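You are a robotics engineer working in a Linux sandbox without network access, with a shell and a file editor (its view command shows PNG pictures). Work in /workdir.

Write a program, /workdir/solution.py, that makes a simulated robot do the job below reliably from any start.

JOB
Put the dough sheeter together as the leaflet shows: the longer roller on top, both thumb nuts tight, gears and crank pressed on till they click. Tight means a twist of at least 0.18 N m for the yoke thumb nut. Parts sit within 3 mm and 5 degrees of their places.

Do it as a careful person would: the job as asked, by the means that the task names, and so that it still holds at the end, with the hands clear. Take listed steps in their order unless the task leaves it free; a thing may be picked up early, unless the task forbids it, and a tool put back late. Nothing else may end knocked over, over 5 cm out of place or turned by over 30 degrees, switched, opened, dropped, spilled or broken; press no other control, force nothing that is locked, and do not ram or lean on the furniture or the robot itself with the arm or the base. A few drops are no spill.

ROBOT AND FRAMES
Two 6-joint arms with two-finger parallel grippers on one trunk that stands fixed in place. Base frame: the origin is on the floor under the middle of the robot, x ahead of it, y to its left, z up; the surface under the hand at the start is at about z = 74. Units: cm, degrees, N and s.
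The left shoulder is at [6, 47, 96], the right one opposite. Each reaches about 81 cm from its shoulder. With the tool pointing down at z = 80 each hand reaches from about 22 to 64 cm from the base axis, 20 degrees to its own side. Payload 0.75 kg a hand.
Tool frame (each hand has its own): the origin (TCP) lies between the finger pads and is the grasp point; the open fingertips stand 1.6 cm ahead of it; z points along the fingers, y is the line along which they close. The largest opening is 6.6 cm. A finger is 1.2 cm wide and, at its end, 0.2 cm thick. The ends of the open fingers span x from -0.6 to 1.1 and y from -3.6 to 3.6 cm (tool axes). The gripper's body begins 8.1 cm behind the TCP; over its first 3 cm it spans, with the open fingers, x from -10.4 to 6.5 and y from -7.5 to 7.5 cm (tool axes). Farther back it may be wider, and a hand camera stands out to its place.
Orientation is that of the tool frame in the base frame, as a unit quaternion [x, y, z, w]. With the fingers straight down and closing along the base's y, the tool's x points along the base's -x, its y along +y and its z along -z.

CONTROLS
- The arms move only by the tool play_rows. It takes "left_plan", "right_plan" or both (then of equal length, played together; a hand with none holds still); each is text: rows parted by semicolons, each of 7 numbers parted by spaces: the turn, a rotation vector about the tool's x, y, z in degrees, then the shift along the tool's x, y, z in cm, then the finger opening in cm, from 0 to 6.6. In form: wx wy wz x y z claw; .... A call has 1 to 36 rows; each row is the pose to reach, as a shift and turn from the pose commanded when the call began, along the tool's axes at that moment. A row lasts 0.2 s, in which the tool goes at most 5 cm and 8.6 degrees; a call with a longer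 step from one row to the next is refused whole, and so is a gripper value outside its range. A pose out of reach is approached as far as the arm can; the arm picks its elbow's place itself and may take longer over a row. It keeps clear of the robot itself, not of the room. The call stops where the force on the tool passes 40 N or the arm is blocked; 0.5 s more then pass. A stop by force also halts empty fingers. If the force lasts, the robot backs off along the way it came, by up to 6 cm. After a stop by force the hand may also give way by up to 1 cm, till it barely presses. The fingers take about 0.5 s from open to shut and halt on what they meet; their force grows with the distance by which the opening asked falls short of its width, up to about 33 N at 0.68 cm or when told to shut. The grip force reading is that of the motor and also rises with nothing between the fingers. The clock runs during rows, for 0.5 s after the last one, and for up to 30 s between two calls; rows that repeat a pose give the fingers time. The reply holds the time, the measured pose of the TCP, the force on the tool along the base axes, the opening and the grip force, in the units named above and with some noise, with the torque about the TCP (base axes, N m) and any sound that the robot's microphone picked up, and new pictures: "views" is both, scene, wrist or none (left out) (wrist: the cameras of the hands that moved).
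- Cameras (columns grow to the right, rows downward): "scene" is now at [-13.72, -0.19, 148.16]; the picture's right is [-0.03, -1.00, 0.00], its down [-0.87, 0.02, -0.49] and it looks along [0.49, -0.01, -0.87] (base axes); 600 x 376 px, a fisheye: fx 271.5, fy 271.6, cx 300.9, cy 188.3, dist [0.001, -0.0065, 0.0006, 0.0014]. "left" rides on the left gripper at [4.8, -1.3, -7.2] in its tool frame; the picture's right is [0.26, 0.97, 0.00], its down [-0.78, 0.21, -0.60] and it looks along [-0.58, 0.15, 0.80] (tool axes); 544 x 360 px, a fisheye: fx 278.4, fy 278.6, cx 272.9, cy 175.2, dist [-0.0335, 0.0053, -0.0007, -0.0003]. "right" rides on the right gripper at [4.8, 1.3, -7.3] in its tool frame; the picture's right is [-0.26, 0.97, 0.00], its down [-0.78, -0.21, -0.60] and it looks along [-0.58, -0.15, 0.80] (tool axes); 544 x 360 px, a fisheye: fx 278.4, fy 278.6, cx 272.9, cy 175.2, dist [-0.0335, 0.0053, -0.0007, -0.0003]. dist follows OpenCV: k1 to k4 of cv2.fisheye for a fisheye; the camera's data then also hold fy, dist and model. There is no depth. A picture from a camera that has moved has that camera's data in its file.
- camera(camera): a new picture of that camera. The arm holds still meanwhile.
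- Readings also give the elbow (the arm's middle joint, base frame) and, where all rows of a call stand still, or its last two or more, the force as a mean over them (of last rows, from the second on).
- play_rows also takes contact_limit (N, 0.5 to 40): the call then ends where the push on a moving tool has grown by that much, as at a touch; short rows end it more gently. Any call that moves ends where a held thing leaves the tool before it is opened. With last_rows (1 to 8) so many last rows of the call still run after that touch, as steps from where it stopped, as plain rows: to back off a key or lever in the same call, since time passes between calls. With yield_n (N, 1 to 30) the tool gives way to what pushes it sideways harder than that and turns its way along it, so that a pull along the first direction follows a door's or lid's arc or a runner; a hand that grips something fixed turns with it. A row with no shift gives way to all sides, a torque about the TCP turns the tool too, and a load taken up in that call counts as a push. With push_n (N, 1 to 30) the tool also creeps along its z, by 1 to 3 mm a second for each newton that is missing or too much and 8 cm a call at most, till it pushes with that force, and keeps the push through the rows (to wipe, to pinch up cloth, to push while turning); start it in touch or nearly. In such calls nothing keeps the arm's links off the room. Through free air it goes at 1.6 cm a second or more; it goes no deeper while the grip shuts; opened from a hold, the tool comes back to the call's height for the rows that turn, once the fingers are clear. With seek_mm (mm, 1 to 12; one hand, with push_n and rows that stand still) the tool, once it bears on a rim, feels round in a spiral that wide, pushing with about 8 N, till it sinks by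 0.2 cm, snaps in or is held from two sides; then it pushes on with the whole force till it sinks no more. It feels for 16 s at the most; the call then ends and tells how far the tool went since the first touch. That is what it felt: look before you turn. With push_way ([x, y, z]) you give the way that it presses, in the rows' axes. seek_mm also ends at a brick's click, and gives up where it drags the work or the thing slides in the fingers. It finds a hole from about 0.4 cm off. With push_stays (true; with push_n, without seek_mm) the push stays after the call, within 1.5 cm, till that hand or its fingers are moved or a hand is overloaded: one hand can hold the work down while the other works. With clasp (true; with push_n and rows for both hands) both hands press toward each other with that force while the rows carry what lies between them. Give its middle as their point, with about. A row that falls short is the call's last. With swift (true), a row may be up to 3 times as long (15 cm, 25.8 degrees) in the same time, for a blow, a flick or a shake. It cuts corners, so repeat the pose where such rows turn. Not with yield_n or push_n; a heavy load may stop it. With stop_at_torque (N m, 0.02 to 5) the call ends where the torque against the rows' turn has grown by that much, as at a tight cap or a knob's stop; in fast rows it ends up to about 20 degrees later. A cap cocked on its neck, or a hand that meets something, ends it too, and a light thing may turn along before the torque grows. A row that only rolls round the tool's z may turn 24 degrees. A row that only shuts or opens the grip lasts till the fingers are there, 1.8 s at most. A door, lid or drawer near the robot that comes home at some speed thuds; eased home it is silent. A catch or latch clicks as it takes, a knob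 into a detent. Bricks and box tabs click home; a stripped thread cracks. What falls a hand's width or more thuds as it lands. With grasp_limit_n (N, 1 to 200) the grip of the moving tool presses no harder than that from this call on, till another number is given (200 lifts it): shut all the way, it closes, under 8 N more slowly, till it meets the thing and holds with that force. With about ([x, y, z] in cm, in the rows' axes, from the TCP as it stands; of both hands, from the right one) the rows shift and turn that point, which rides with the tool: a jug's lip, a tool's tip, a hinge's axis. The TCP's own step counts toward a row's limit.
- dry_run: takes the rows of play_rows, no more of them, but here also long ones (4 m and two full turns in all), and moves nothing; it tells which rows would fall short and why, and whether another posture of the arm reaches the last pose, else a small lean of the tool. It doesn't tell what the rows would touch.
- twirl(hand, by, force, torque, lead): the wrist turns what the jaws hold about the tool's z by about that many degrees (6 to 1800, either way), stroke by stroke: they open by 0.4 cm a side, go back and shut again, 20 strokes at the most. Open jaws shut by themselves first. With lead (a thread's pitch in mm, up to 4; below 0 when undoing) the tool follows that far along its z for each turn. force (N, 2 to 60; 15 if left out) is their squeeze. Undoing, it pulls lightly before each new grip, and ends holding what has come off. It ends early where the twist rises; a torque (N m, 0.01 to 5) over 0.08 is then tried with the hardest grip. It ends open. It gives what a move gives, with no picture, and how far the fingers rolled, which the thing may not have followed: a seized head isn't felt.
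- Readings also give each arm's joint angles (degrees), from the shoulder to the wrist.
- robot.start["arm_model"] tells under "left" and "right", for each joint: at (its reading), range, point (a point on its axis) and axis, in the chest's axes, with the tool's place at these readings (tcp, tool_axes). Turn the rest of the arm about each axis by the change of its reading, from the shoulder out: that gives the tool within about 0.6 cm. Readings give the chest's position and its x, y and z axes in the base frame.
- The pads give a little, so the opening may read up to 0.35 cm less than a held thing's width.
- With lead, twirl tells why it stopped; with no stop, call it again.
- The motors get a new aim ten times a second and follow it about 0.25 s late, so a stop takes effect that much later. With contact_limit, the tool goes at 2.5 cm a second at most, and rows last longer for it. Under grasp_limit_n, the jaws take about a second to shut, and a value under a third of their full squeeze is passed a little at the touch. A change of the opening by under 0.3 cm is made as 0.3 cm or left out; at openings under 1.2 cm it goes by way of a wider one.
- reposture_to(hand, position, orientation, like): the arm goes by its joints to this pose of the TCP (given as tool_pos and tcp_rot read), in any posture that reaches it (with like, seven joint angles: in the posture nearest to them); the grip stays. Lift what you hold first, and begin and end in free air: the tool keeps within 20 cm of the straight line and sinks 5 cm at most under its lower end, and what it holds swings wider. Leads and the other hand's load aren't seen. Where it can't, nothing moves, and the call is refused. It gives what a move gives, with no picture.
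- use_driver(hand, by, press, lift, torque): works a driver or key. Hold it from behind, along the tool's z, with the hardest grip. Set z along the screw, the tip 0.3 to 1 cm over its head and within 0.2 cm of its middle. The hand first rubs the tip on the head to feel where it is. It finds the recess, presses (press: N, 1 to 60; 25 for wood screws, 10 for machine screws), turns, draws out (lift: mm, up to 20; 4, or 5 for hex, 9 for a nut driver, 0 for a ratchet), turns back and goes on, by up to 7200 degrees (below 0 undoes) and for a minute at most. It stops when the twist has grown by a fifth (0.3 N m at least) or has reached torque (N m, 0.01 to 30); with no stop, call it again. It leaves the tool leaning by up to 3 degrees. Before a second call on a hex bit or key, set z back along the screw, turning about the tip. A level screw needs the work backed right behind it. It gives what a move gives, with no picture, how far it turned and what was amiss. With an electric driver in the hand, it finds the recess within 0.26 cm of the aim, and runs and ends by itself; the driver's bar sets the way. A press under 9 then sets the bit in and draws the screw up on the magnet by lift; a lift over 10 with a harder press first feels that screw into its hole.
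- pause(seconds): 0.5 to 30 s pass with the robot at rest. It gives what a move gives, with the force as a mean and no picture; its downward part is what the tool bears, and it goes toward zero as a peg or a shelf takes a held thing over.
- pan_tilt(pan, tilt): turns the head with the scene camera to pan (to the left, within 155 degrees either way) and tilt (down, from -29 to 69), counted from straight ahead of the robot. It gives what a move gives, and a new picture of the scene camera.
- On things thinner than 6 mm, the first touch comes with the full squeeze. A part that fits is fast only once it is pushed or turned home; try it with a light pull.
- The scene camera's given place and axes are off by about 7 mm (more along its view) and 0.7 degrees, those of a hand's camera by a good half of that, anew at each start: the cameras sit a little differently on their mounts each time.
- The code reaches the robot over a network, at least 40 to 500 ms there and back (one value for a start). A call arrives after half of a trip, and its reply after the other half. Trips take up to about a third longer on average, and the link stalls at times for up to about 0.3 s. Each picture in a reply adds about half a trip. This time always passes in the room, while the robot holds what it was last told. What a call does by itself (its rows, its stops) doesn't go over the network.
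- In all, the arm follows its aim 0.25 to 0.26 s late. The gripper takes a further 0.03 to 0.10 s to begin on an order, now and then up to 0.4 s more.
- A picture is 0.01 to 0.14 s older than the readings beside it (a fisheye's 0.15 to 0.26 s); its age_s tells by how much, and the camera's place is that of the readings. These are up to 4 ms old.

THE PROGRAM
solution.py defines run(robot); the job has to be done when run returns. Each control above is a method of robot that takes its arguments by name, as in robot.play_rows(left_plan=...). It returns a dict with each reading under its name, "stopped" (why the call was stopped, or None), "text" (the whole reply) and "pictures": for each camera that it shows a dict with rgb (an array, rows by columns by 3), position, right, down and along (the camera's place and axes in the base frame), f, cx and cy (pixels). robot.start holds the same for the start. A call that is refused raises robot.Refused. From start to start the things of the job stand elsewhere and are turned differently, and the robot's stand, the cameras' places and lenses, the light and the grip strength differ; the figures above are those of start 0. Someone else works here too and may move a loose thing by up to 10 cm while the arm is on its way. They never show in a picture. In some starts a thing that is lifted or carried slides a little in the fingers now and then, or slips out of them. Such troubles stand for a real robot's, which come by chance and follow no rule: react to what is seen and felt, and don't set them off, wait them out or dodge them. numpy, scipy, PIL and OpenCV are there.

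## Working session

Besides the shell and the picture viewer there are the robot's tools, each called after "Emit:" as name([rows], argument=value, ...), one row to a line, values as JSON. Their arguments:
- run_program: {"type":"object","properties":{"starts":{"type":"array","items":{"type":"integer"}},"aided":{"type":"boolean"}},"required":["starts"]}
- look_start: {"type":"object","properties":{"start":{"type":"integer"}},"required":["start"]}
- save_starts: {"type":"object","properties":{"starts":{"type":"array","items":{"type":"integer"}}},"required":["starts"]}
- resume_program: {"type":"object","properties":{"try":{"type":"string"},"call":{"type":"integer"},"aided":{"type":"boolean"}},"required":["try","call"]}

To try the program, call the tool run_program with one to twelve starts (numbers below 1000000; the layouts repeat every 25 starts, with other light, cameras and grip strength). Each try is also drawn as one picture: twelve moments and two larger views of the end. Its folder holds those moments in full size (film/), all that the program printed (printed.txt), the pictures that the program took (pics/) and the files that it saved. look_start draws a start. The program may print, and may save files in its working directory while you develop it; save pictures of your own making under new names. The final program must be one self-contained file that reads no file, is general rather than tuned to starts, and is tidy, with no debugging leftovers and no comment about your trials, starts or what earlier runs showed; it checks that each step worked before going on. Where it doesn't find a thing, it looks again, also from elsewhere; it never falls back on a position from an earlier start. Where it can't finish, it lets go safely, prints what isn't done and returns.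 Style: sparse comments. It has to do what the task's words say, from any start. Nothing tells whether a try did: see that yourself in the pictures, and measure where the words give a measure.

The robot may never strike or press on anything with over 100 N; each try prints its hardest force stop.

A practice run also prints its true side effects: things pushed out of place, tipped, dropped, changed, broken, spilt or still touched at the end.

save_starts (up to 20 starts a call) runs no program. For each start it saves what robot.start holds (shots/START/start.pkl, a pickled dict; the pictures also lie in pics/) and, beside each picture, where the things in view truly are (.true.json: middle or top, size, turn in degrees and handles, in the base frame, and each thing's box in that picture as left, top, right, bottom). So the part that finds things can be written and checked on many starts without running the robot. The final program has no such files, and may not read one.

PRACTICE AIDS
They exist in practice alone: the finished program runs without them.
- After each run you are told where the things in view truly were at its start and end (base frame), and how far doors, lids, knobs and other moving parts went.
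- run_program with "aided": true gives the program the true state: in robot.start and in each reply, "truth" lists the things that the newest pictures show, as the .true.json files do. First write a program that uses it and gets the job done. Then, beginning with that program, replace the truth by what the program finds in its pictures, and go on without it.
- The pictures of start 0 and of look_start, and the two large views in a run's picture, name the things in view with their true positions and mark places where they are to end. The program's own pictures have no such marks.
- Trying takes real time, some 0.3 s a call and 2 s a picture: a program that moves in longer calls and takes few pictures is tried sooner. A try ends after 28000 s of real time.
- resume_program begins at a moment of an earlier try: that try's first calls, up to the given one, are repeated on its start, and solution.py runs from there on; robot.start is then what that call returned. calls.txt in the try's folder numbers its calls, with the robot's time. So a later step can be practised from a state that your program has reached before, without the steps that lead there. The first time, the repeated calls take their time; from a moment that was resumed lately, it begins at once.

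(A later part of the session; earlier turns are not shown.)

```bash
cd /workdir; cat solution.py; ls; ls dev; wc -l src/*.py; ls runs | tail -30
```

```text
import sys; sys.path.insert(0,'/workdir/dev')
from exp import *
def run(robot):
    job(start(robot))
dev
pics
runs
shots
solution.py
src
start0
tmp
__pycache__
an1.py
an2.py
an3.py
an4.py
an5.py
an6.py
an7.py
b1.py
b2.py
ba0.py
build.py
c1.py
c2.py
crop.py
d1.py
devtools.py
ed.py
ex1.py
ex2.py
ex3.py
ex4.py
ex5.py
ex6.py
exp.py
fg0.py
fg1.py
fg2.py
fg3.py
fr0.py
fr1.py
frs.py
full.py
gfit.py
h1.py
h10.py
h11.py
h12.py
h13.py
h14.py
h15.py
h2.py
h3.py
h4.py
h5.py
h6.py
h7.py
h8.py
h9.py
hh1.py
hh2.py
kin.py
l1.py
lib.py
lib_old.py
lint.py
mont.py
mv.py
n1.py
p1.py
p2.py
p3.py
parts0.py
pv.py
r0.py
r1.py
r2.py
r3.py
rep.sh
rp.py
s1.py
s2.py
s3.py
s4.py
shapefit.py
show.py
st1.py
t1.py
t2.py
v1.py
v2.py
v3.py
v4.py
v5.py
v6.py
v7.py
v8.py
vis.py
   173 src/10_space.py
   185 src/20_shapes.py
   184 src/30_sight.py
   209 src/40_arm.py
   204 src/50_room.py
    98 src/55_calib.py
   290 src/60_kinds.py
   229 src/65_spot.py
   106 src/70_cell.py
   241 src/71_survey.py
   213 src/72_plan.py
   109 src/73_push.py
   237 src/80_handle.py
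   134 src/81_rake.py
    93 src/82_nuts.py
    92 src/83_check.py
   157 src/85_job.py
  2954 total
046_start1017
046_start1019
046_start1075
046_start1088
046_start1095
046_start86
047_start100
047_start101
047_start102
047_start103
047_start105
047_start106
047_start107
047_start108
047_start109
047_start110
047_start111
047_start112
048_start113
048_start114
048_start115
048_start116
048_start117
048_start118
048_start119
048_start120
048_start121
048_start122
048_start123
048_start124
```

```bash
cd /workdir; cat dev/exp.py; cat dev/full.py; cat dev/build.py
```

```text
from devtools import *
n_dbg=[0];n_view=[0]
def dbg(name,view,items,at,half=80):
    n_dbg[0]+=1;cv2.imwrite(f'dbg_{n_dbg[0]:03d}_{name}.png',draw(view,items,at=at,half=half,size=380))
def pack(parts): return [(p.kind.name,p.pose,p.clarity,p.seat and p.seat.name) for p in parts]
def log_view(w,view,arm,target,tag):
    n_view[0]+=1;v=copy.copy(view);v.cache={};v.screens=[];held=w.held.get(arm)
    if tag!='table' or target: lib.say(f'  [view {n_view[0]} {tag}]')
    pickle.dump(dict(view=v,tag=tag,arm=arm.hand,width=arm.width,screen=view.screens[0][1],q=[a.read for a in w.arms],parts=pack(w.parts),target=target and w.parts.index(target),held=held and (w.parts.index(held),held.grasp),n=w.robot.n),open(f'view_{n_view[0]:03d}.pkl','wb'))
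def keep(w,name): save(w,name)
def fmt(a): return [np.round(x,2) if isinstance(x,(float,np.floating)) else x for x in a]
def say(*a):
    with open('log.txt','a') as f: print(*fmt(a),file=f)
def note(*a): say(*a);print(*fmt(a),flush=True)
def hook(): lib.dbg=dbg;lib.log_view=log_view;lib.keep=keep;lib.say=say;lib.note=note
def start(robot):
    hook();return Assembly(Proxy(robot))
def job(w):
    import traceback,resource
    try: w.assemble();note('DONE')
    except Exception as e: note('FAILED',repr(e),'call',w.robot.n);say(traceback.format_exc());print(traceback.format_exc().splitlines()[-3][-90:]) if not isinstance(e,Setback) else 0
    try: w.persist(w.clear_hands,tries=4)
    except Exception as e: note('NOT CLEAR',repr(e));say(traceback.format_exc())
    note('t',w.robot.t,'cpu',round(time.process_time()),'views',n_view[0],'MB',resource.getrusage(0).ru_maxrss//1000)
def resume(path,robot):
    if robot is not None: hook()
    w=restore('/workdir/runs/'+path,robot);K=make_kinds();S=make_seats(K)
    for p in w.parts:
        p.kind=K[p.kind.name];p.seat=p.seat and [s for s in S if s.name==p.seat.name][0]
    w.done=[s for s in S if s.name in [x.name for x in getattr(w,'done',[])]]
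    w.kinds,w.seats=K,S;w.raked=[]
    if not hasattr(w,'times_shown'): w.times_shown,w.times_plain=np.zeros((2,len(CELLS)))+20*(robot is not None)
    ys=CELLS[0,w.top.sum(0)>20,1];w.flanks=np.array([ys.min(initial=-58)-3,ys.max(initial=58)+3])
    return w
def extra(arm): return arm.reply['text'].split('head pan')[1].split('\n')[1:]
def compare(w,P,verbose=False):
    out=[];bad=0
    off=np.median([min((p.centre-t.centre for p in w.parts if p.kind.name==t.kind.name),key=norm,default=np.zeros(3)) for t in P],0)
    for t in P:
        c=[p for p in w.parts if p.kind.name==t.kind.name and norm(p.centre-t.centre)<2.5]
        if not c: out.append(f'{t.kind.name}:MISSING');bad+=1;continue
        p=c[0];d=untwist(inverse(t.pose)@p.pose@p.kind.turns);a=norm(d[:,3:],axis=1).min();e=norm(p.centre-t.centre-off)
        if a>8 or e>.6: bad+=1
        if a>8 or e>.6 or verbose: out.append(f'{t.kind.name}:{e:.1f}/{a:.0f}/c{p.clarity:.0f}')
    out+=[f'EXTRA {p.kind.name} {p.centre[:2].round()}' for p in w.parts if not any(p.kind.name==t.kind.name and norm(p.centre-t.centre)<2.5 for t in P)]
    return f'bad {bad} off {off} '+' '.join(out)
import sys; sys.path.insert(0,'/workdir/dev')
from exp import *
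def run(robot):
    job(start(robot))
import glob,sys
src=''.join(open(f).read() for f in sorted(glob.glob('/workdir/src/*.py')))
open('/workdir/dev/lib.py','w').write(src+'''
def say(*a): print(*[np.round(x,2) if isinstance(x,(float,np.floating)) else x for x in a],flush=True)
def dbg(*a,**k): pass
def spy(*a,**k): pass
log_view=keep=spy
note=say
''')
if 'final' in sys.argv:
    src=''.join(l for l in src.splitlines(True) if not l.rstrip().endswith('# dbg'))
    open('/workdir/solution.py','w').write(src)
print(len(src.splitlines()),'lines')
```

```bash
cd /workdir; cat src/70_cell.py src/71_survey.py src/72_plan.py
```

```text
# ---------------------------------------------------------------- the workplace

class Workplace:
    """The two arms, and what is known of the table they work at."""

    def __init__(self, robot):
        self.robot = robot
        self.arms = [Arm(robot, 'left', -1), Arm(robot, 'right', 1)]
        self.rng = np.random.default_rng(0)
        self.frame_shape = frame_shape()
        self.kinds = make_kinds()
        self.seats = make_seats(self.kinds)
        self.calibration = None
        self.leaflet = None
        self.flanks = np.array([-61.0, 61.0])
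        self.parts = []
        self.held = {}
        self.mishaps = []

    @property
    def frame(self):
        return self.calibration.frame

    def other(self, arm):
        return self.arms[1 - self.arms.index(arm)]

    def furniture(self):
        """What never moves: the table, walls that may stand beside it, the robot's own stand, the frame and the leaflet."""
        bulk = [crate((-50, 150), (-150, 150), (0, TABLE)), crate((-30, 17.5), (-65, 65), (77, 83.4))]
        bulk += [crate((-50, 150), (y, 3 * y), (0, 200)) for y in self.flanks]
        bulk += [rod(9, carry(a.nominal.base, -13 * Z), carry(a.nominal.base, 4 * Z)) for a in self.arms]
        if self.calibration is None:
            return bulk + [crate((20, 150), (-150, 150), (0, TABLE + 18))]
        return bulk + [b.at(self.frame) for b in frame_bulk()] + [b.at(self.leaflet) for b in leaflet_bulk()]

    def standing(self, but=()):
        return [part for part in self.parts if part not in but and part not in self.held.values()]

    def bulk(self, but=(), table=True):
        return self.furniture()[not table:] + [b.at(part.pose) for part in self.standing(but) for b in part.kind.bulk]

    def obstacles(self, but=(), table=True):
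        return Obstacles(self.bulk(but, table))

    def traffic(self, arm, floor=TABLE + CLUTTER):
        """What a travelling arm keeps away from: also the other arm, and whatever may lie on the table."""
        return Obstacles(self.bulk() + [crate((18, 150), (-150, 150), (0, floor))] + arm_bulk(self.other(arm)))

    def scenery(self, but=()):
        return [(self.frame_shape, self.frame)] + [(part.kind.shape, part.pose) for part in self.standing(but)]

    def body(self, arm):
        part = self.held.get(arm)
        return Body(arm.width, carry(part.grasp, part.kind.outline)) if part else hand_body(round(arm.opening, 1))

    def move(self, arm, goal, margin=2.0, rest=0):
        """Takes the arm through free air to a posture."""
        if arm.lost:
            arm.resume()
        body = self.body(arm)
        lowest = carry(arm.chain.tool([arm.q, goal]), body.balls[..., :3].reshape(-1, 3))[..., 2].min()
        obstacles = self.traffic(arm, min(TABLE + CLUTTER, lowest - 1))
        path, gaps = find_route(arm.chain, body, arm.load, obstacles, arm.q, goal, margin, self.rng)
        way = arm.follow(path, np.clip(1.2 * gaps, 1.2, 4.2), rest)
        arm.learn(goal, way)

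    def park(self, arm):
        if np.abs(arm.q - PARKED)[:5].max() > 8:
            self.move(arm, np.r_[PARKED[:5], np.clip(arm.q[5], -100, 100)])

    def go(self, arm, goal, opening, margin=2.0):
        """Brings an empty hand to rest at a posture, with the other arm out of the way."""
        self.park(self.other(arm))
        arm.opening = opening
        self.move(arm, goal, margin, rest=2)

    def viewpoints(self, arm, targets, distances, lowest=40, margin=2.5):
        """Random free postures whose camera looks at the targets from at least that many degrees above."""
        n = len(targets)
        camera = (shift(targets) @ spin(Z, self.rng.uniform(0, 360, n)) @ spin(Y, 180 - self.rng.uniform(0, 90 - lowest, n))
                  @ spin(Z, self.rng.uniform(0, 360, n)) @ shift(-self.rng.uniform(*distances, (n, 1)) * Z))
        q = arm.chain.joints(camera @ spin(X, -8) @ inverse(arm.mount))
        q = q[(slack(q) > 8) & (np.abs(q[:, 3]) < 100)][:300]
        return q[self.traffic(arm).gap(arm.chain, hand_body(OPEN), q, margin) >= margin] if len(q) else q

    def calibrate(self, arm):
        """Looks at the frame from many postures. Returns the pictures, with their readings."""
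        taken = []
        for count in (7, 4, 4):
            targets = carry(self.frame, 8 * Z) + self.rng.normal(0, 1.5, (4000, 3))
            postures = self.viewpoints(arm, targets, (21, 30), lowest=25, margin=4.5)
            new = []
            for q in self.calibration.most_telling(arm, postures, count):
                self.move(arm, q, margin=4.5, rest=2)
                new.append((arm.read, arm.look()))
            taken += new
            self.calibration.see_fingers(arm, [view for _, view in taken])
            for read, view in new:
                self.calibration.see_frame(arm, read, arm.reposed(read, view), self.frame_shape, wide=True)
                view.cache.clear()
            self.calibration.solve()
            if arm in self.calibration.mounts and self.calibration.agreeing(arm) >= 6:
                return taken
        raise Setback(f'the {arm.hand} arm could not be calibrated')


# ---------------------------------------------------------------- looking over the table

CELL = 1.5
CELLS = lattice(np.arange(19.5, 105, CELL), np.arange(-90, 90.1, CELL), [TABLE]).reshape(-1, 121, 3)
HIDDEN_ROWS = 5


def best_place(view, image, places, on, off):
    """The one of many poses whose points on lie on high values of the image and whose points off on low ones."""
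    scores = np.concatenate([view.lookup(image, view.pixels(carry(T, on))).mean(1)
                             - view.lookup(image, view.pixels(carry(T, off))).mean(1)
                             for T in np.array_split(places, len(places) // 2000 + 1)])
    return places[scores.argmax()] if scores.max() > 0.3 else None


def table_places(xs, ys):
    return products(shift(lattice(xs, ys, [TABLE])), spin(Z, np.arange(-30, 31, 4)))


def find_frame(view, shares, shape):
    on = np.vstack([lattice([-5.5, -4.7], np.linspace(-8, 8, 7), [1.2]), lattice([-5, -2, 1], [-9.3, 9.3], [1.2]),
                    lattice([-STUD, STUD], [-CHEEK, CHEEK], [3, 6, 9, 12, 14])])
    off = np.vstack([lattice([-7.5], np.linspace(-9, 9, 7), [0]), lattice([-5, -2, 1], [-11.5, 11.5], [0]),
                     lattice([5, 8], [-4, 0, 4], [9.7])])
    T = best_place(view, shares['green'], table_places(np.arange(26, 70), np.arange(-30, 31)), on, off)
    return None if T is None else fit_edges([view], shape, T, [1, 1, 0, 0, 0, 5], reaches=(3, 2)).pose


def find_leaflet(view, shares):
    def border(grow):
        ys, zs = np.linspace(-21 - grow, 21 + grow, 12), np.linspace(-grow, 29.7 + grow, 9)
        return carry(BOARD, np.vstack([lattice([0], ys, zs[[0, -1]]), lattice([0], ys[[0, -1]], zs)]))

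    T = best_place(view, cv2.GaussianBlur(shares['white'], (0, 0), 1.2), table_places(np.arange(45, 105), np.arange(-45, 46)),
                   np.vstack([border(-0.9), border(-3)]), border(1.8))
    return None if T is None else fit_edges([view], leaflet_shape(), T, [1, 1, 0, 0, 0, 5], T, reaches=(3, 2)).pose


class Survey(Workplace):
    """Keeps the list of parts true. For each cell of the table, doubt tells how much a look at it is worth."""

    def __init__(self, robot):
        super().__init__(robot)
        self.top = self.doubt = None
        self.times_shown, self.times_plain = np.zeros((2, len(CELLS)))
        self.patience, self.done, self.raked = 6, [], []

    def head_view(self, pan=0, tilt=50):
        return View(self.robot.pan_tilt(pan=pan, tilt=tilt)['pictures']['scene'])

    def get_bearings(self, view):
        """Finds frame, leaflet and table top with the head's camera. Tells whether it has."""
        middle = (CELLS[..., 0] > 26) & (CELLS[..., 0] < 62) & (np.abs(CELLS[..., 1]) < 45)
        shares = colour_shares(view.rgb, paint(view.size, [view.pixels(CELLS[middle])]) > 0)
        frame, self.leaflet = find_frame(view, shares, self.frame_shape), find_leaflet(view, shares)
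        if frame is None or self.leaflet is None:
            return False
        self.calibration = Calibration(self.arms, frame)
        plain = cv2.erode((view.lookup(shares['table'], view.pixels(CELLS)) > 0.5).astype(np.uint8), np.ones((3, 3)))
        labels = cv2.connectedComponents(plain)[1]
        cells = np.argwhere((np.bincount(labels[middle], minlength=labels.max() + 1) > 25)[labels] & (labels > 0))[:, ::-1]
        under_plate = cells[cells[:, 1] < HIDDEN_ROWS] * [1, 0]
        self.top = fatten(paint(plain.shape[::-1], [np.vstack([cells, under_plate])]), 1)
        self.doubt = self.top.astype(float)
        ys = CELLS[0, self.top.sum(0) > 20, 1]
        self.flanks = np.array([ys.min(initial=-58) - 3, ys.max(initial=58) + 3])
        return True

    def set_up(self):
        """Finds the frame, calibrates both arms on it, and finds the parts."""
        for arm in self.arms:
            self.park(arm)
        if not any(self.get_bearings(self.head_view(*way)) for way in ((0, 50), (20, 45), (-20, 45), (0, 60))):
            raise Setback('the frame and the leaflet were not found')
        taken = []
        for arm in self.arms:
            taken += [(arm, *shot) for shot in self.calibrate(arm)]
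            self.park(arm)
        views = [arm.reposed(read, view) for arm, read, view in taken]
        self.leaflet = fit_edges(views, leaflet_shape(), self.leaflet, [1.5, 1.5, 0, 0, 0, 3], self.leaflet,
                                 self.scenery(), (12, 8, 5, 3)).pose
        keep(self, 'cal')  # dbg
        for (arm, *_), view in zip(taken, views):
            self.observe(view, arm)
        self.look_for(self.kinds.values(), 20)

    def cell_values(self, grid, points):
        i = np.round((points[:, :2] - CELLS[0, 0, :2]) / CELL).astype(int)
        within = np.clip(i, 0, np.array(grid.shape) - 1)
        return grid[tuple(within.T)] * (i == within).all(1)

    def loose(self, kind=None):
        return [part for part in self.standing() if not part.seat and kind in (None, part.kind)]

    def missing(self, kind):
        return max(1, sum(seat.kind is kind for seat in self.seats)) - sum(part.kind is kind and part.certain for part in self.parts)

    def complete(self):
        return not any(self.missing(kind) > 0 for kind in self.kinds.values())

    def suspicion(self):
        """The doubt, but for the cells that known things stand on."""
        return self.doubt * (self.obstacles(table=False).nearest(CELLS + 0.3 * Z) > 0.6)

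    def blinds(self, arm):
        """What hides the table from an arm's camera, or from the head's."""
        fixed = [b.at(part.pose) for part in self.parts if part.seat for b in part.kind.bulk]
        return Obstacles(self.furniture()[1:] + fixed + [b for other in self.arms if other is not arm for b in arm_bulk(other)])

    def glance(self, view, arm=None):
        """Reads a picture of the table, and clears the cells that it shows bare."""
        pixels = lattice(np.arange(1.5, view.size[0], 4), np.arange(1.5, view.size[1], 4))
        points = view.on_level(pixels, TABLE)
        free = view.inside(pixels) & self.cell_values(self.top, points)
        view.screens += [(part.kind.shape, holder.tool @ part.grasp) for holder, part in self.held.items()]
        free[free] = ~self.blinds(arm).hides(view.eye, points[free], 0.2 if arm else 1.2) & ~view.hidden(points[free], grow=0.1)
        if free.sum() < 100:
            return None
        free = np.kron(free.reshape(-1, view.size[1] // 4).T, np.ones((4, 4), bool))
        glance = Glance(view, ~fatten(~free, 1), self.scenery(self.loose()))
        plain = cv2.blur(glance.shares['table'], (3, 3)) > 0.6
        shown = glance.shown(CELLS) & (norm(CELLS - view.eye, axis=2) < (60 if arm else 200))
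        marks = fatten(~plain & glance.top, 3)
        odd = shown & np.any([view.lookup(marks, view.pixels(CELLS + height * Z)) for height in (0, 3.5)], 0)
        self.doubt[shown & ~odd] = 0
        self.doubt[odd & (norm(CELLS - view.eye, axis=2) < 35)] *= 0.5
        self.trim_top(shown, view.lookup(plain, view.pixels(CELLS)))
        return glance

    def trim_top(self, shown, plain):
        """Strikes the nearest rows of cells, which the head's camera cannot see, if they prove to lie off the table."""
        self.times_shown += shown.sum(1)
        self.times_plain += (shown & plain).sum(1)
        off = np.flatnonzero((self.times_shown - 5 * self.times_plain)[:HIDDEN_ROWS] > 40)
        self.top[off], self.doubt[off] = 0, 0

    def inland(self, cells):
        """What lies so many cells within the rim of the table as it has been seen."""
        return ~fatten(~self.top | (self.times_plain < 10)[:, None], cells)

    def forget(self, part):
        """Strikes a part that is not where it was, and casts doubt on the table round there."""
        self.parts.remove(part)
        self.doubt = np.maximum(self.doubt, self.top * (0.15 + np.exp(-norm((CELLS - part.centre)[..., :2], axis=2) ** 2 / 250)))

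    def enter(self, found):
        """Adds a part, in the place of a less clearly seen one that was taken for it or is one too many."""
        rivals = [part for part in self.loose() if part.kind.colour == found.kind.colour and norm(part.centre - found.centre) < 2.5]
        if not rivals and self.missing(found.kind) < 1:
            rivals = sorted(self.loose(found.kind), key=lambda part: part.clarity)[:1]
            if not rivals:
                return
        if all(rival.clarity < found.clarity for rival in rivals):
            self.parts = [part for part in self.parts if part not in rivals] + [found]

    def lookalikes(self, kind):
        return [other for other in self.kinds.values() if other is kind or other.colour == kind.colour != 'wood']

    def review(self, glance, part, decisive):
        """Finds a known part anew. A decisive picture overrules what was known. Returns the part as now known."""
        found = glance.find(glance.view.pixels(carry(part.pose, np.vstack(part.kind.painted).mean(0))), self.lookalikes(part.kind), part)
        spy(glance, part.kind.colour, glance.view.pixels(part.centre), found)  # dbg
        if found and (decisive or found.clarity > part.clarity or not part.certain):
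            self.parts.remove(part)
            self.enter(found)
            return found
        if decisive:
            return self.forget(part)
        return part

    def observe(self, view, arm, target=None):
        """Checks the loose parts against a hand's picture, and looks for parts in what they leave unexplained.

        Returns the target as the picture has it, if it is there.
        """
        log_view(self, view, arm, target, 'table')  # dbg
        glance = self.glance(view, arm)
        if glance is None:
            return None
        sure = []
        for part in sorted(self.loose(), key=lambda part: norm(part.centre - view.eye) + 9 * (part.kind.name == 'roller rest')):
            clarity, agreement = glance.clarity(part), glance.agreement(part)[0]
< truncated lines 291-294 >
....15:
                part = self.forget(part)
            elif decisive or 0.5 * clarity > part.clarity or (clarity > 4 and not part.certain):
                part = self.review(glance, part, decisive)
            if part:
                glance.account_for(part)
                sure += [part] * bool(clarity > 2)
        for name in ('lower roller', 'roller rest', 'crank', 'bottom bearing', 'middle bearing', 'top bearing', 'yoke', 'red gear'):
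            kinds = self.lookalikes(self.kinds[name])
            for pixel in itertools.islice(glance.blobs(kinds[0].colour), 5):
                if any(self.missing(kind) > 0 or set(self.loose(kind)) - set(sure) for kind in kinds):
                    found = glance.find(pixel, kinds)
                    spy(glance, kinds[0].colour, pixel, found)  # dbg
                    if found:
                        self.enter(found)
                        glance.account_for(found)
                        sure.append(found)
        for roller in glance.undecided + [part for part in self.loose() if part.kind.colour == 'steel']:
            line = Obstacles([rod(CELL, -13 * Z, 13 * Z).at(roller.pose)])
            self.doubt[line.nearest(CELLS + 2.5 * Z) < 0] = 0 if roller.certain and roller in self.parts else 3
        view.cache.clear()
        return next((part for part in sure if target and part in self.parts and target.matches(part)), None)

    def best_viewpoint(self):
        """The arm and posture whose camera would see most of the doubtful cells."""
        weights = self.suspicion().ravel() + 1e-4 * self.top.ravel()
        cells = CELLS.reshape(-1, 3)[self.rng.choice(len(weights), 3000, p=weights / weights.sum())] + Z
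        targets = cells + self.rng.normal(0, 1, (3000, 3)) * np.linspace(0, 15, 3000)[:, None] * (X + Y)
        blinds, fingers, choices = Obstacles(self.bulk(table=False)), fingers_shape(OPEN), []
        for arm in [arm for arm in self.arms if arm not in self.held]:
            for q in self.viewpoints(arm, targets, (17, 32), lowest=42)[:120]:
                tool = arm.chain.tool(q)
                view = arm.lens.copy(tool @ arm.mount, None)
                view.screens = [(fingers, tool)]
                away = norm(cells[:200] - view.eye, axis=1)
                near = view.inside(view.pixels(cells[:200]), 25) & (away < 42)
                seen = ~(blinds.hides(view.eye, cells[:200][near], 0.5) | view.hidden(cells[:200][near], grow=0.3))
                steep = (view.eye[2] - TABLE) / away[near]
                choices.append(((seen * steep * np.minimum(1, 26 / away[near])).sum() / (12 + travel(arm.q, q)), arm, q))
        return max(choices, key=lambda choice: choice[0], default=(0, None, None))[1:]

    def look_for(self, kinds, looks):
        """Looks round until all parts of these kinds are found. Tells whether they are."""
        for k in range(looks):
            if not any(self.missing(kind) > 0 for kind in kinds):
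                return True
            if k % 5 == 0:
                self.glance(self.head_view())
            arm, q = self.best_viewpoint()
            if arm:
                self.go(arm, q, OPEN, margin=2.5)
                self.observe(arm.look(), arm)
            self.doubt *= np.where(self.doubt > 0.5, 0.85 if arm else 0.1, 1)
        return not any(self.missing(kind) > 0 for kind in kinds)


# ---------------------------------------------------------------- choosing arm and grip

HOVER = 5.5
RELAY_COST = 12


def posture_cost(arm, q, load=0.0):
    room = slack(q - arm.offsets)
    strains = (10 - room) / 5, (60 - q[..., 2]) / 15, (shoulder_torque(q, load) - LIFT_LIMIT + 0.5) / 0.45
    return np.where(room > 1.2, (np.maximum(0, strains) ** 2).sum(0), np.inf)


@dataclass(eq=False)
class Site:
    """Poses of a part that serve alike, each with a cost; at a seat also with the shift that takes the part clear."""
    poses: np.ndarray
    costs: np.ndarray
    seat: Seat = None
    outs: np.ndarray = None

    def exits(self, tools, i):
        """Tool poses from which to come and to which to go, the best first."""
        if self.seat:
            return [shift(self.outs[i]) @ tools]
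        back = -tools[..., :3, 2]
        return [shift(far * unit(back + up * Z)) @ tools for far, up in ((HOVER, 0.3), (HOVER, 0), (HOVER, 3), (2.5, 0))]


def table_site(kind, pose, cost=0.0):
    return Site(pose @ kind.turns, np.full(len(kind.turns), cost))


def seat_site(seat, frame, turns=None):
    turns = next(t for t in (turns, seat.turns, seat.kind.turns) if t is not None)
    shorts = np.repeat(seat.shorts, len(turns))
    outs = -(seat.depth + 3 - shorts)[:, None] * (frame[:3, :3] @ seat.way)
    return Site(frame @ products(seat.short_by(seat.shorts), turns), 1.5 * shorts, seat, outs)


@dataclass
class Stance:
    """How an arm stands at a site: the part's pose, the tool's, and the tool's when it is clear."""
    cost: float = np.inf
    arm: Arm = None
    site: Site = None
    grip: Grips = None
    pose: np.ndarray = None
    tool: np.ndarray = None
    clear: np.ndarray = None


class Planner:
    """Chooses how to take one part to its seat: straight, or by laying it down and gripping it anew."""

    def __init__(self, place, part, filled=()):
        self.place, self.part, self.kind = place, part, part.kind
        bulk = place.bulk(but=[part]) + [b.at(place.frame @ seat.pose) for seat in filled for b in seat.kind.bulk]
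        self.obstacles, self.standing = Obstacles(bulk), Obstacles(bulk[1:])
        balls = hand_body(3.0).balls.reshape(-1, 4)
        self.hull = balls[ConvexHull(balls[:, :3]).vertices]

    def clears_table(self, tools):
        return (tools[..., 2, :3] @ self.hull[:, :3].T - self.hull[:, 3]).min(-1) + tools[..., 2, 3] > TABLE

    def reach_costs(self, arm, site, grips):
        """For each pose of the site and each grip, by the joints and the table alone."""
        tools = site.poses[:, None] @ grips
        costs = np.full(tools.shape[:2], np.inf)
        above = self.clears_table(tools)
        tools, i = tools[above], np.nonzero(above)[0]
        q, there = arm.chain.joints(tools), arm.chain.joints(site.exits(tools, i)[-1])
        shunned = sum(7 * np.exp(-(norm(tools[:, :3, :3] - T[:3, :3], axis=(1, 2)) / 0.5) ** 2) * (norm((tools - T)[:, :3, 3], axis=1) < 4)
                      for T in self.place.mishaps)
        strain = posture_cost(arm, np.array([q, there]), self.kind.weight * (1.25 if site.seat else 1)).max(0)
        costs[above] = np.where(np.abs(there - q).max(-1) < 50, site.costs[i] + shunned + strain, np.inf)
        return costs

    def stance(self, arm, site, grip):
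        """The best pose of the site that leaves room for the hand."""
        costs = self.reach_costs(arm, site, grip.tools[None])[:, 0]
        body = hand_body(round(grip.widths + (0.5 if site.seat else SPARE), 1))
        order = [i for i in np.argsort(costs) if np.isfinite(costs[i])]
        tools = site.poses @ grip.tools
        best = Stance()
        for i in itertools.compress(order, self.obstacles.hand_gap(body, tools[order], 0.2) > 0.1):
            for k, clear in enumerate(site.exits(tools[i], i)):
                if costs[i] + k >= best.cost:
                    break
                way = glide(tools[i], clear, 1.0)
                q = arm.chain.joints(way)
                if slack(q - arm.offsets).min() < 1 or self.obstacles.gap(arm.chain, body, q, 0.2).min() < 0.1:
                    continue
                cost = costs[i] + k
                if not site.seat:
                    if self.kind.solid.hand_gap(body, inverse(site.poses[i]) @ glide(tools[i], clear, 0.3)[:12], 0.1).min() < 0.03:
                        cost += 10 if self.part in self.place.held.values() else np.inf
                    swept = self.standing.nearest(carry(way[1:] @ inverse(grip.tools), self.kind.outline[::5]))
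                    cost += 6 * (1 - self.standing.hand_gap(body, way, 1.0).min()) ** 2 + 15 * (swept.min() < 0)
                if cost < best.cost:
                    best = Stance(cost, arm, site, grip, site.poses[i], tools[i], clear)
        return best

    def random_tools(self, count):
        """Tool poses, in the part's axes, that have the fingertips somewhere in it."""
        rng = self.place.rng
        points = carry(self.part.pose, self.kind.outline[rng.integers(len(self.kind.outline), size=(count, 2))].mean(1))
        points[:, 2] = rng.uniform(TABLE + 0.2, np.maximum(points[:, 2], TABLE + 0.6))
        return (inverse(self.part.pose) @ shift(points) @ spin(Z, rng.uniform(0, 360, count)) @ spin(X, 180 + rng.normal(0, 12, count))
                @ spin(Y, rng.uniform(-70, 60, count)) @ shift(-TIP))

    def makeshift_grips(self, count):
        """Random grips, for a part that lies awkwardly."""
        pose = self.part.pose
        site, found = Site(pose[None], np.zeros(1)), NO_GRIPS
        for some in np.array_split(self.random_tools(count), count // 4000):
            for arm in self.place.arms:
                grips = self.kind.makeshift_grips(some[np.isfinite(self.reach_costs(arm, site, some)[0])][:400])
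                grips = grips[grips.gaps(self.obstacles, pose, SPARE, 0.2) > 0.1]
                found += grips[grips.gaps(self.kind.solid, EYE, SPARE, 0.1) > 0.05]
            if len(found) > 300:
                break
        return found[np.argsort(found.costs)[:120]]

    def relay_sites(self, count, drop=0.0, rests=None):
        """Free places on the table or so high over it, mostly where both arms reach; dearer where a missing part may lie."""
        place, rng, kind, n = self.place, self.place.rng, self.kind, 60 * count
        spots = np.c_[rng.uniform([23, -45], [60, 45], (n, 2)), np.full(n, TABLE + drop)]
        far = np.max([norm(spots - arm.chain.base[:3, 3], axis=1) for arm in place.arms], 0)
        spots = spots[rng.random(n) < np.where(far < 66, 1, 0.08)]
        rests = np.array(rests or kind.rests[:1] * 2 + kind.rests)
        poses = shift(spots) @ spin(Z, rng.uniform(0, 360, len(spots))) @ rests[rng.integers(len(rests), size=len(spots))]
        points = kind.outline[::len(kind.outline) // 30]
        inner, unsure = place.inland(2), fatten(place.suspicion() > 0.1, 1) & (not place.complete())
        free = (T for T in poses if self.standing.nearest(carry(T, points)).min() > 3 and place.cell_values(inner, carry(T, points)).all())
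        return [table_site(kind, T, 8 * place.cell_values(unsure, carry(T, points)).mean()) for T in itertools.islice(free, count)]

    def search(self, sites, grips, holder=None):
        """The cheapest chain of grips from the first site to the last: its cost and its first two stances.

        With a holder, the part is in that arm's hand, by the last of the grips.
        """
        arms = self.place.arms
        holds = list(itertools.product(arms, range(len(grips))))
        costs = np.array([np.concatenate([self.reach_costs(arm, site, grips.tools).min(0) for arm in arms]) for site in sites])
        fees = np.array([RELAY_COST + 0.03 * norm((site.poses[0] - sites[-1].poses[0])[:3, 3]) for site in sites[:-1]] + [0])
        if sites[-1].seat:
            costs[-1, np.tile(grips.costs, len(arms)) >= MAKESHIFT] = np.inf
        stances = {}
        if holder:
            hold = holds.index((holder, len(grips) - 1))
            costs[:, np.arange(len(holds)) % len(grips) == len(grips) - 1] += np.where(np.array(arms) == holder, 0, np.inf)
            costs[0] = np.where(np.arange(len(holds)) == hold, 0, np.inf)
            stances[0, hold] = None
        for _ in range(1500):
            ahead = np.r_[np.full(len(sites) - 1, np.inf), 0]
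            for _ in range(4):
                onward = (costs + (ahead + fees)[:, None])[1:]
                totals = costs + np.tile(grips.costs, len(arms)) + onward.min(0)
                ahead[:-1] = totals[:-1].min(1)
            if not np.isfinite(ahead[0]):
                break
            chain, at = [], 0
            while at != len(sites) - 1 and len(chain) < 8:
                hold = totals[at].argmin()
                chain += [(at, hold), (1 + onward[:, hold].argmin(), hold)]
                at = chain[-1][0]
            unchecked = [link for link in chain[:1] + chain[:0:-1] if link not in stances]
            if not unchecked:
                return ahead[0], stances[chain[0]], stances[chain[1]]
            for at, hold in unchecked:
                arm, k = holds[hold]
                stances[at, hold] = self.stance(arm, sites[at], grips[k])
                costs[at, hold] = stances[at, hold].cost
                if stances[at, hold].pose is None:
                    break
        return np.inf, None, None

    def fetch(self, seat):
        """The cost of bringing the part from the table to the seat, and how to take it up."""
        start, goal, grips = table_site(self.kind, self.part.pose), seat_site(seat, self.place.frame), self.kind.grips
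        plans = [self.search([start, goal], grips)]
        for relays, samples, good in ((60, 12000, RELAY_COST), (120, 120000, 1e3)):
            if min(plan[0] for plan in plans) > good:
                grips = self.kind.grips + self.makeshift_grips(samples)
                plans.append(self.search([start, *self.relay_sites(relays), goal], grips))
        if min(plan[0] for plan in plans) > 1e3 and not self.kind.upright(self.part.pose):
            plans.append(self.search([start, table_site(self.kind, self.part.pose, RELAY_COST)], grips))
        return min(plans, key=lambda plan: plan[0])

    def onward(self, arm, seat):
        """Where to take the part that an arm holds: to its seat, or to a place on the table."""
        firm = self.part.steady and self.kind.holds_firmly(inverse(self.part.grasp))
        held = self.part.grip(arm.width, 0 if firm else MAKESHIFT)
        goal = seat_site(seat, self.place.frame)
        stance = self.stance(arm, goal, held) if firm else Stance()
        for relays, drop in ((80, 0), (80, 0.25), (240, 0.25)):
            if stance.cost > 2 * RELAY_COST:
                found = self.search([goal, *self.relay_sites(relays, drop), goal], self.kind.grips + held[None], arm)
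                if found[2]:
                    return found[2]
        return stance if stance.arm else self.aside(arm)

    def aside(self, arm):
        """Where to lay down the part that an arm holds: upright, if need be by letting it topple, or else in any way."""
        kind, held = self.kind, self.part.grip(arm.width)
        ways = [(0, kind.rests[:1]), (0.25, kind.rests[:1]), *((0.5, kind.tilted(angle)) for angle in (30, 45, 55))]
        for drop, rests in ways + [(drop, kind.rests) for drop in (0, 0.6, 1.5)]:
            stances = [self.stance(arm, site, held) for site in self.relay_sites(100, drop, rests)]
            if any(stance.arm for stance in stances):
                return min(stances, key=lambda stance: stance.cost)
        raise Setback(f'there is no place to lay the {kind.name} down')
```

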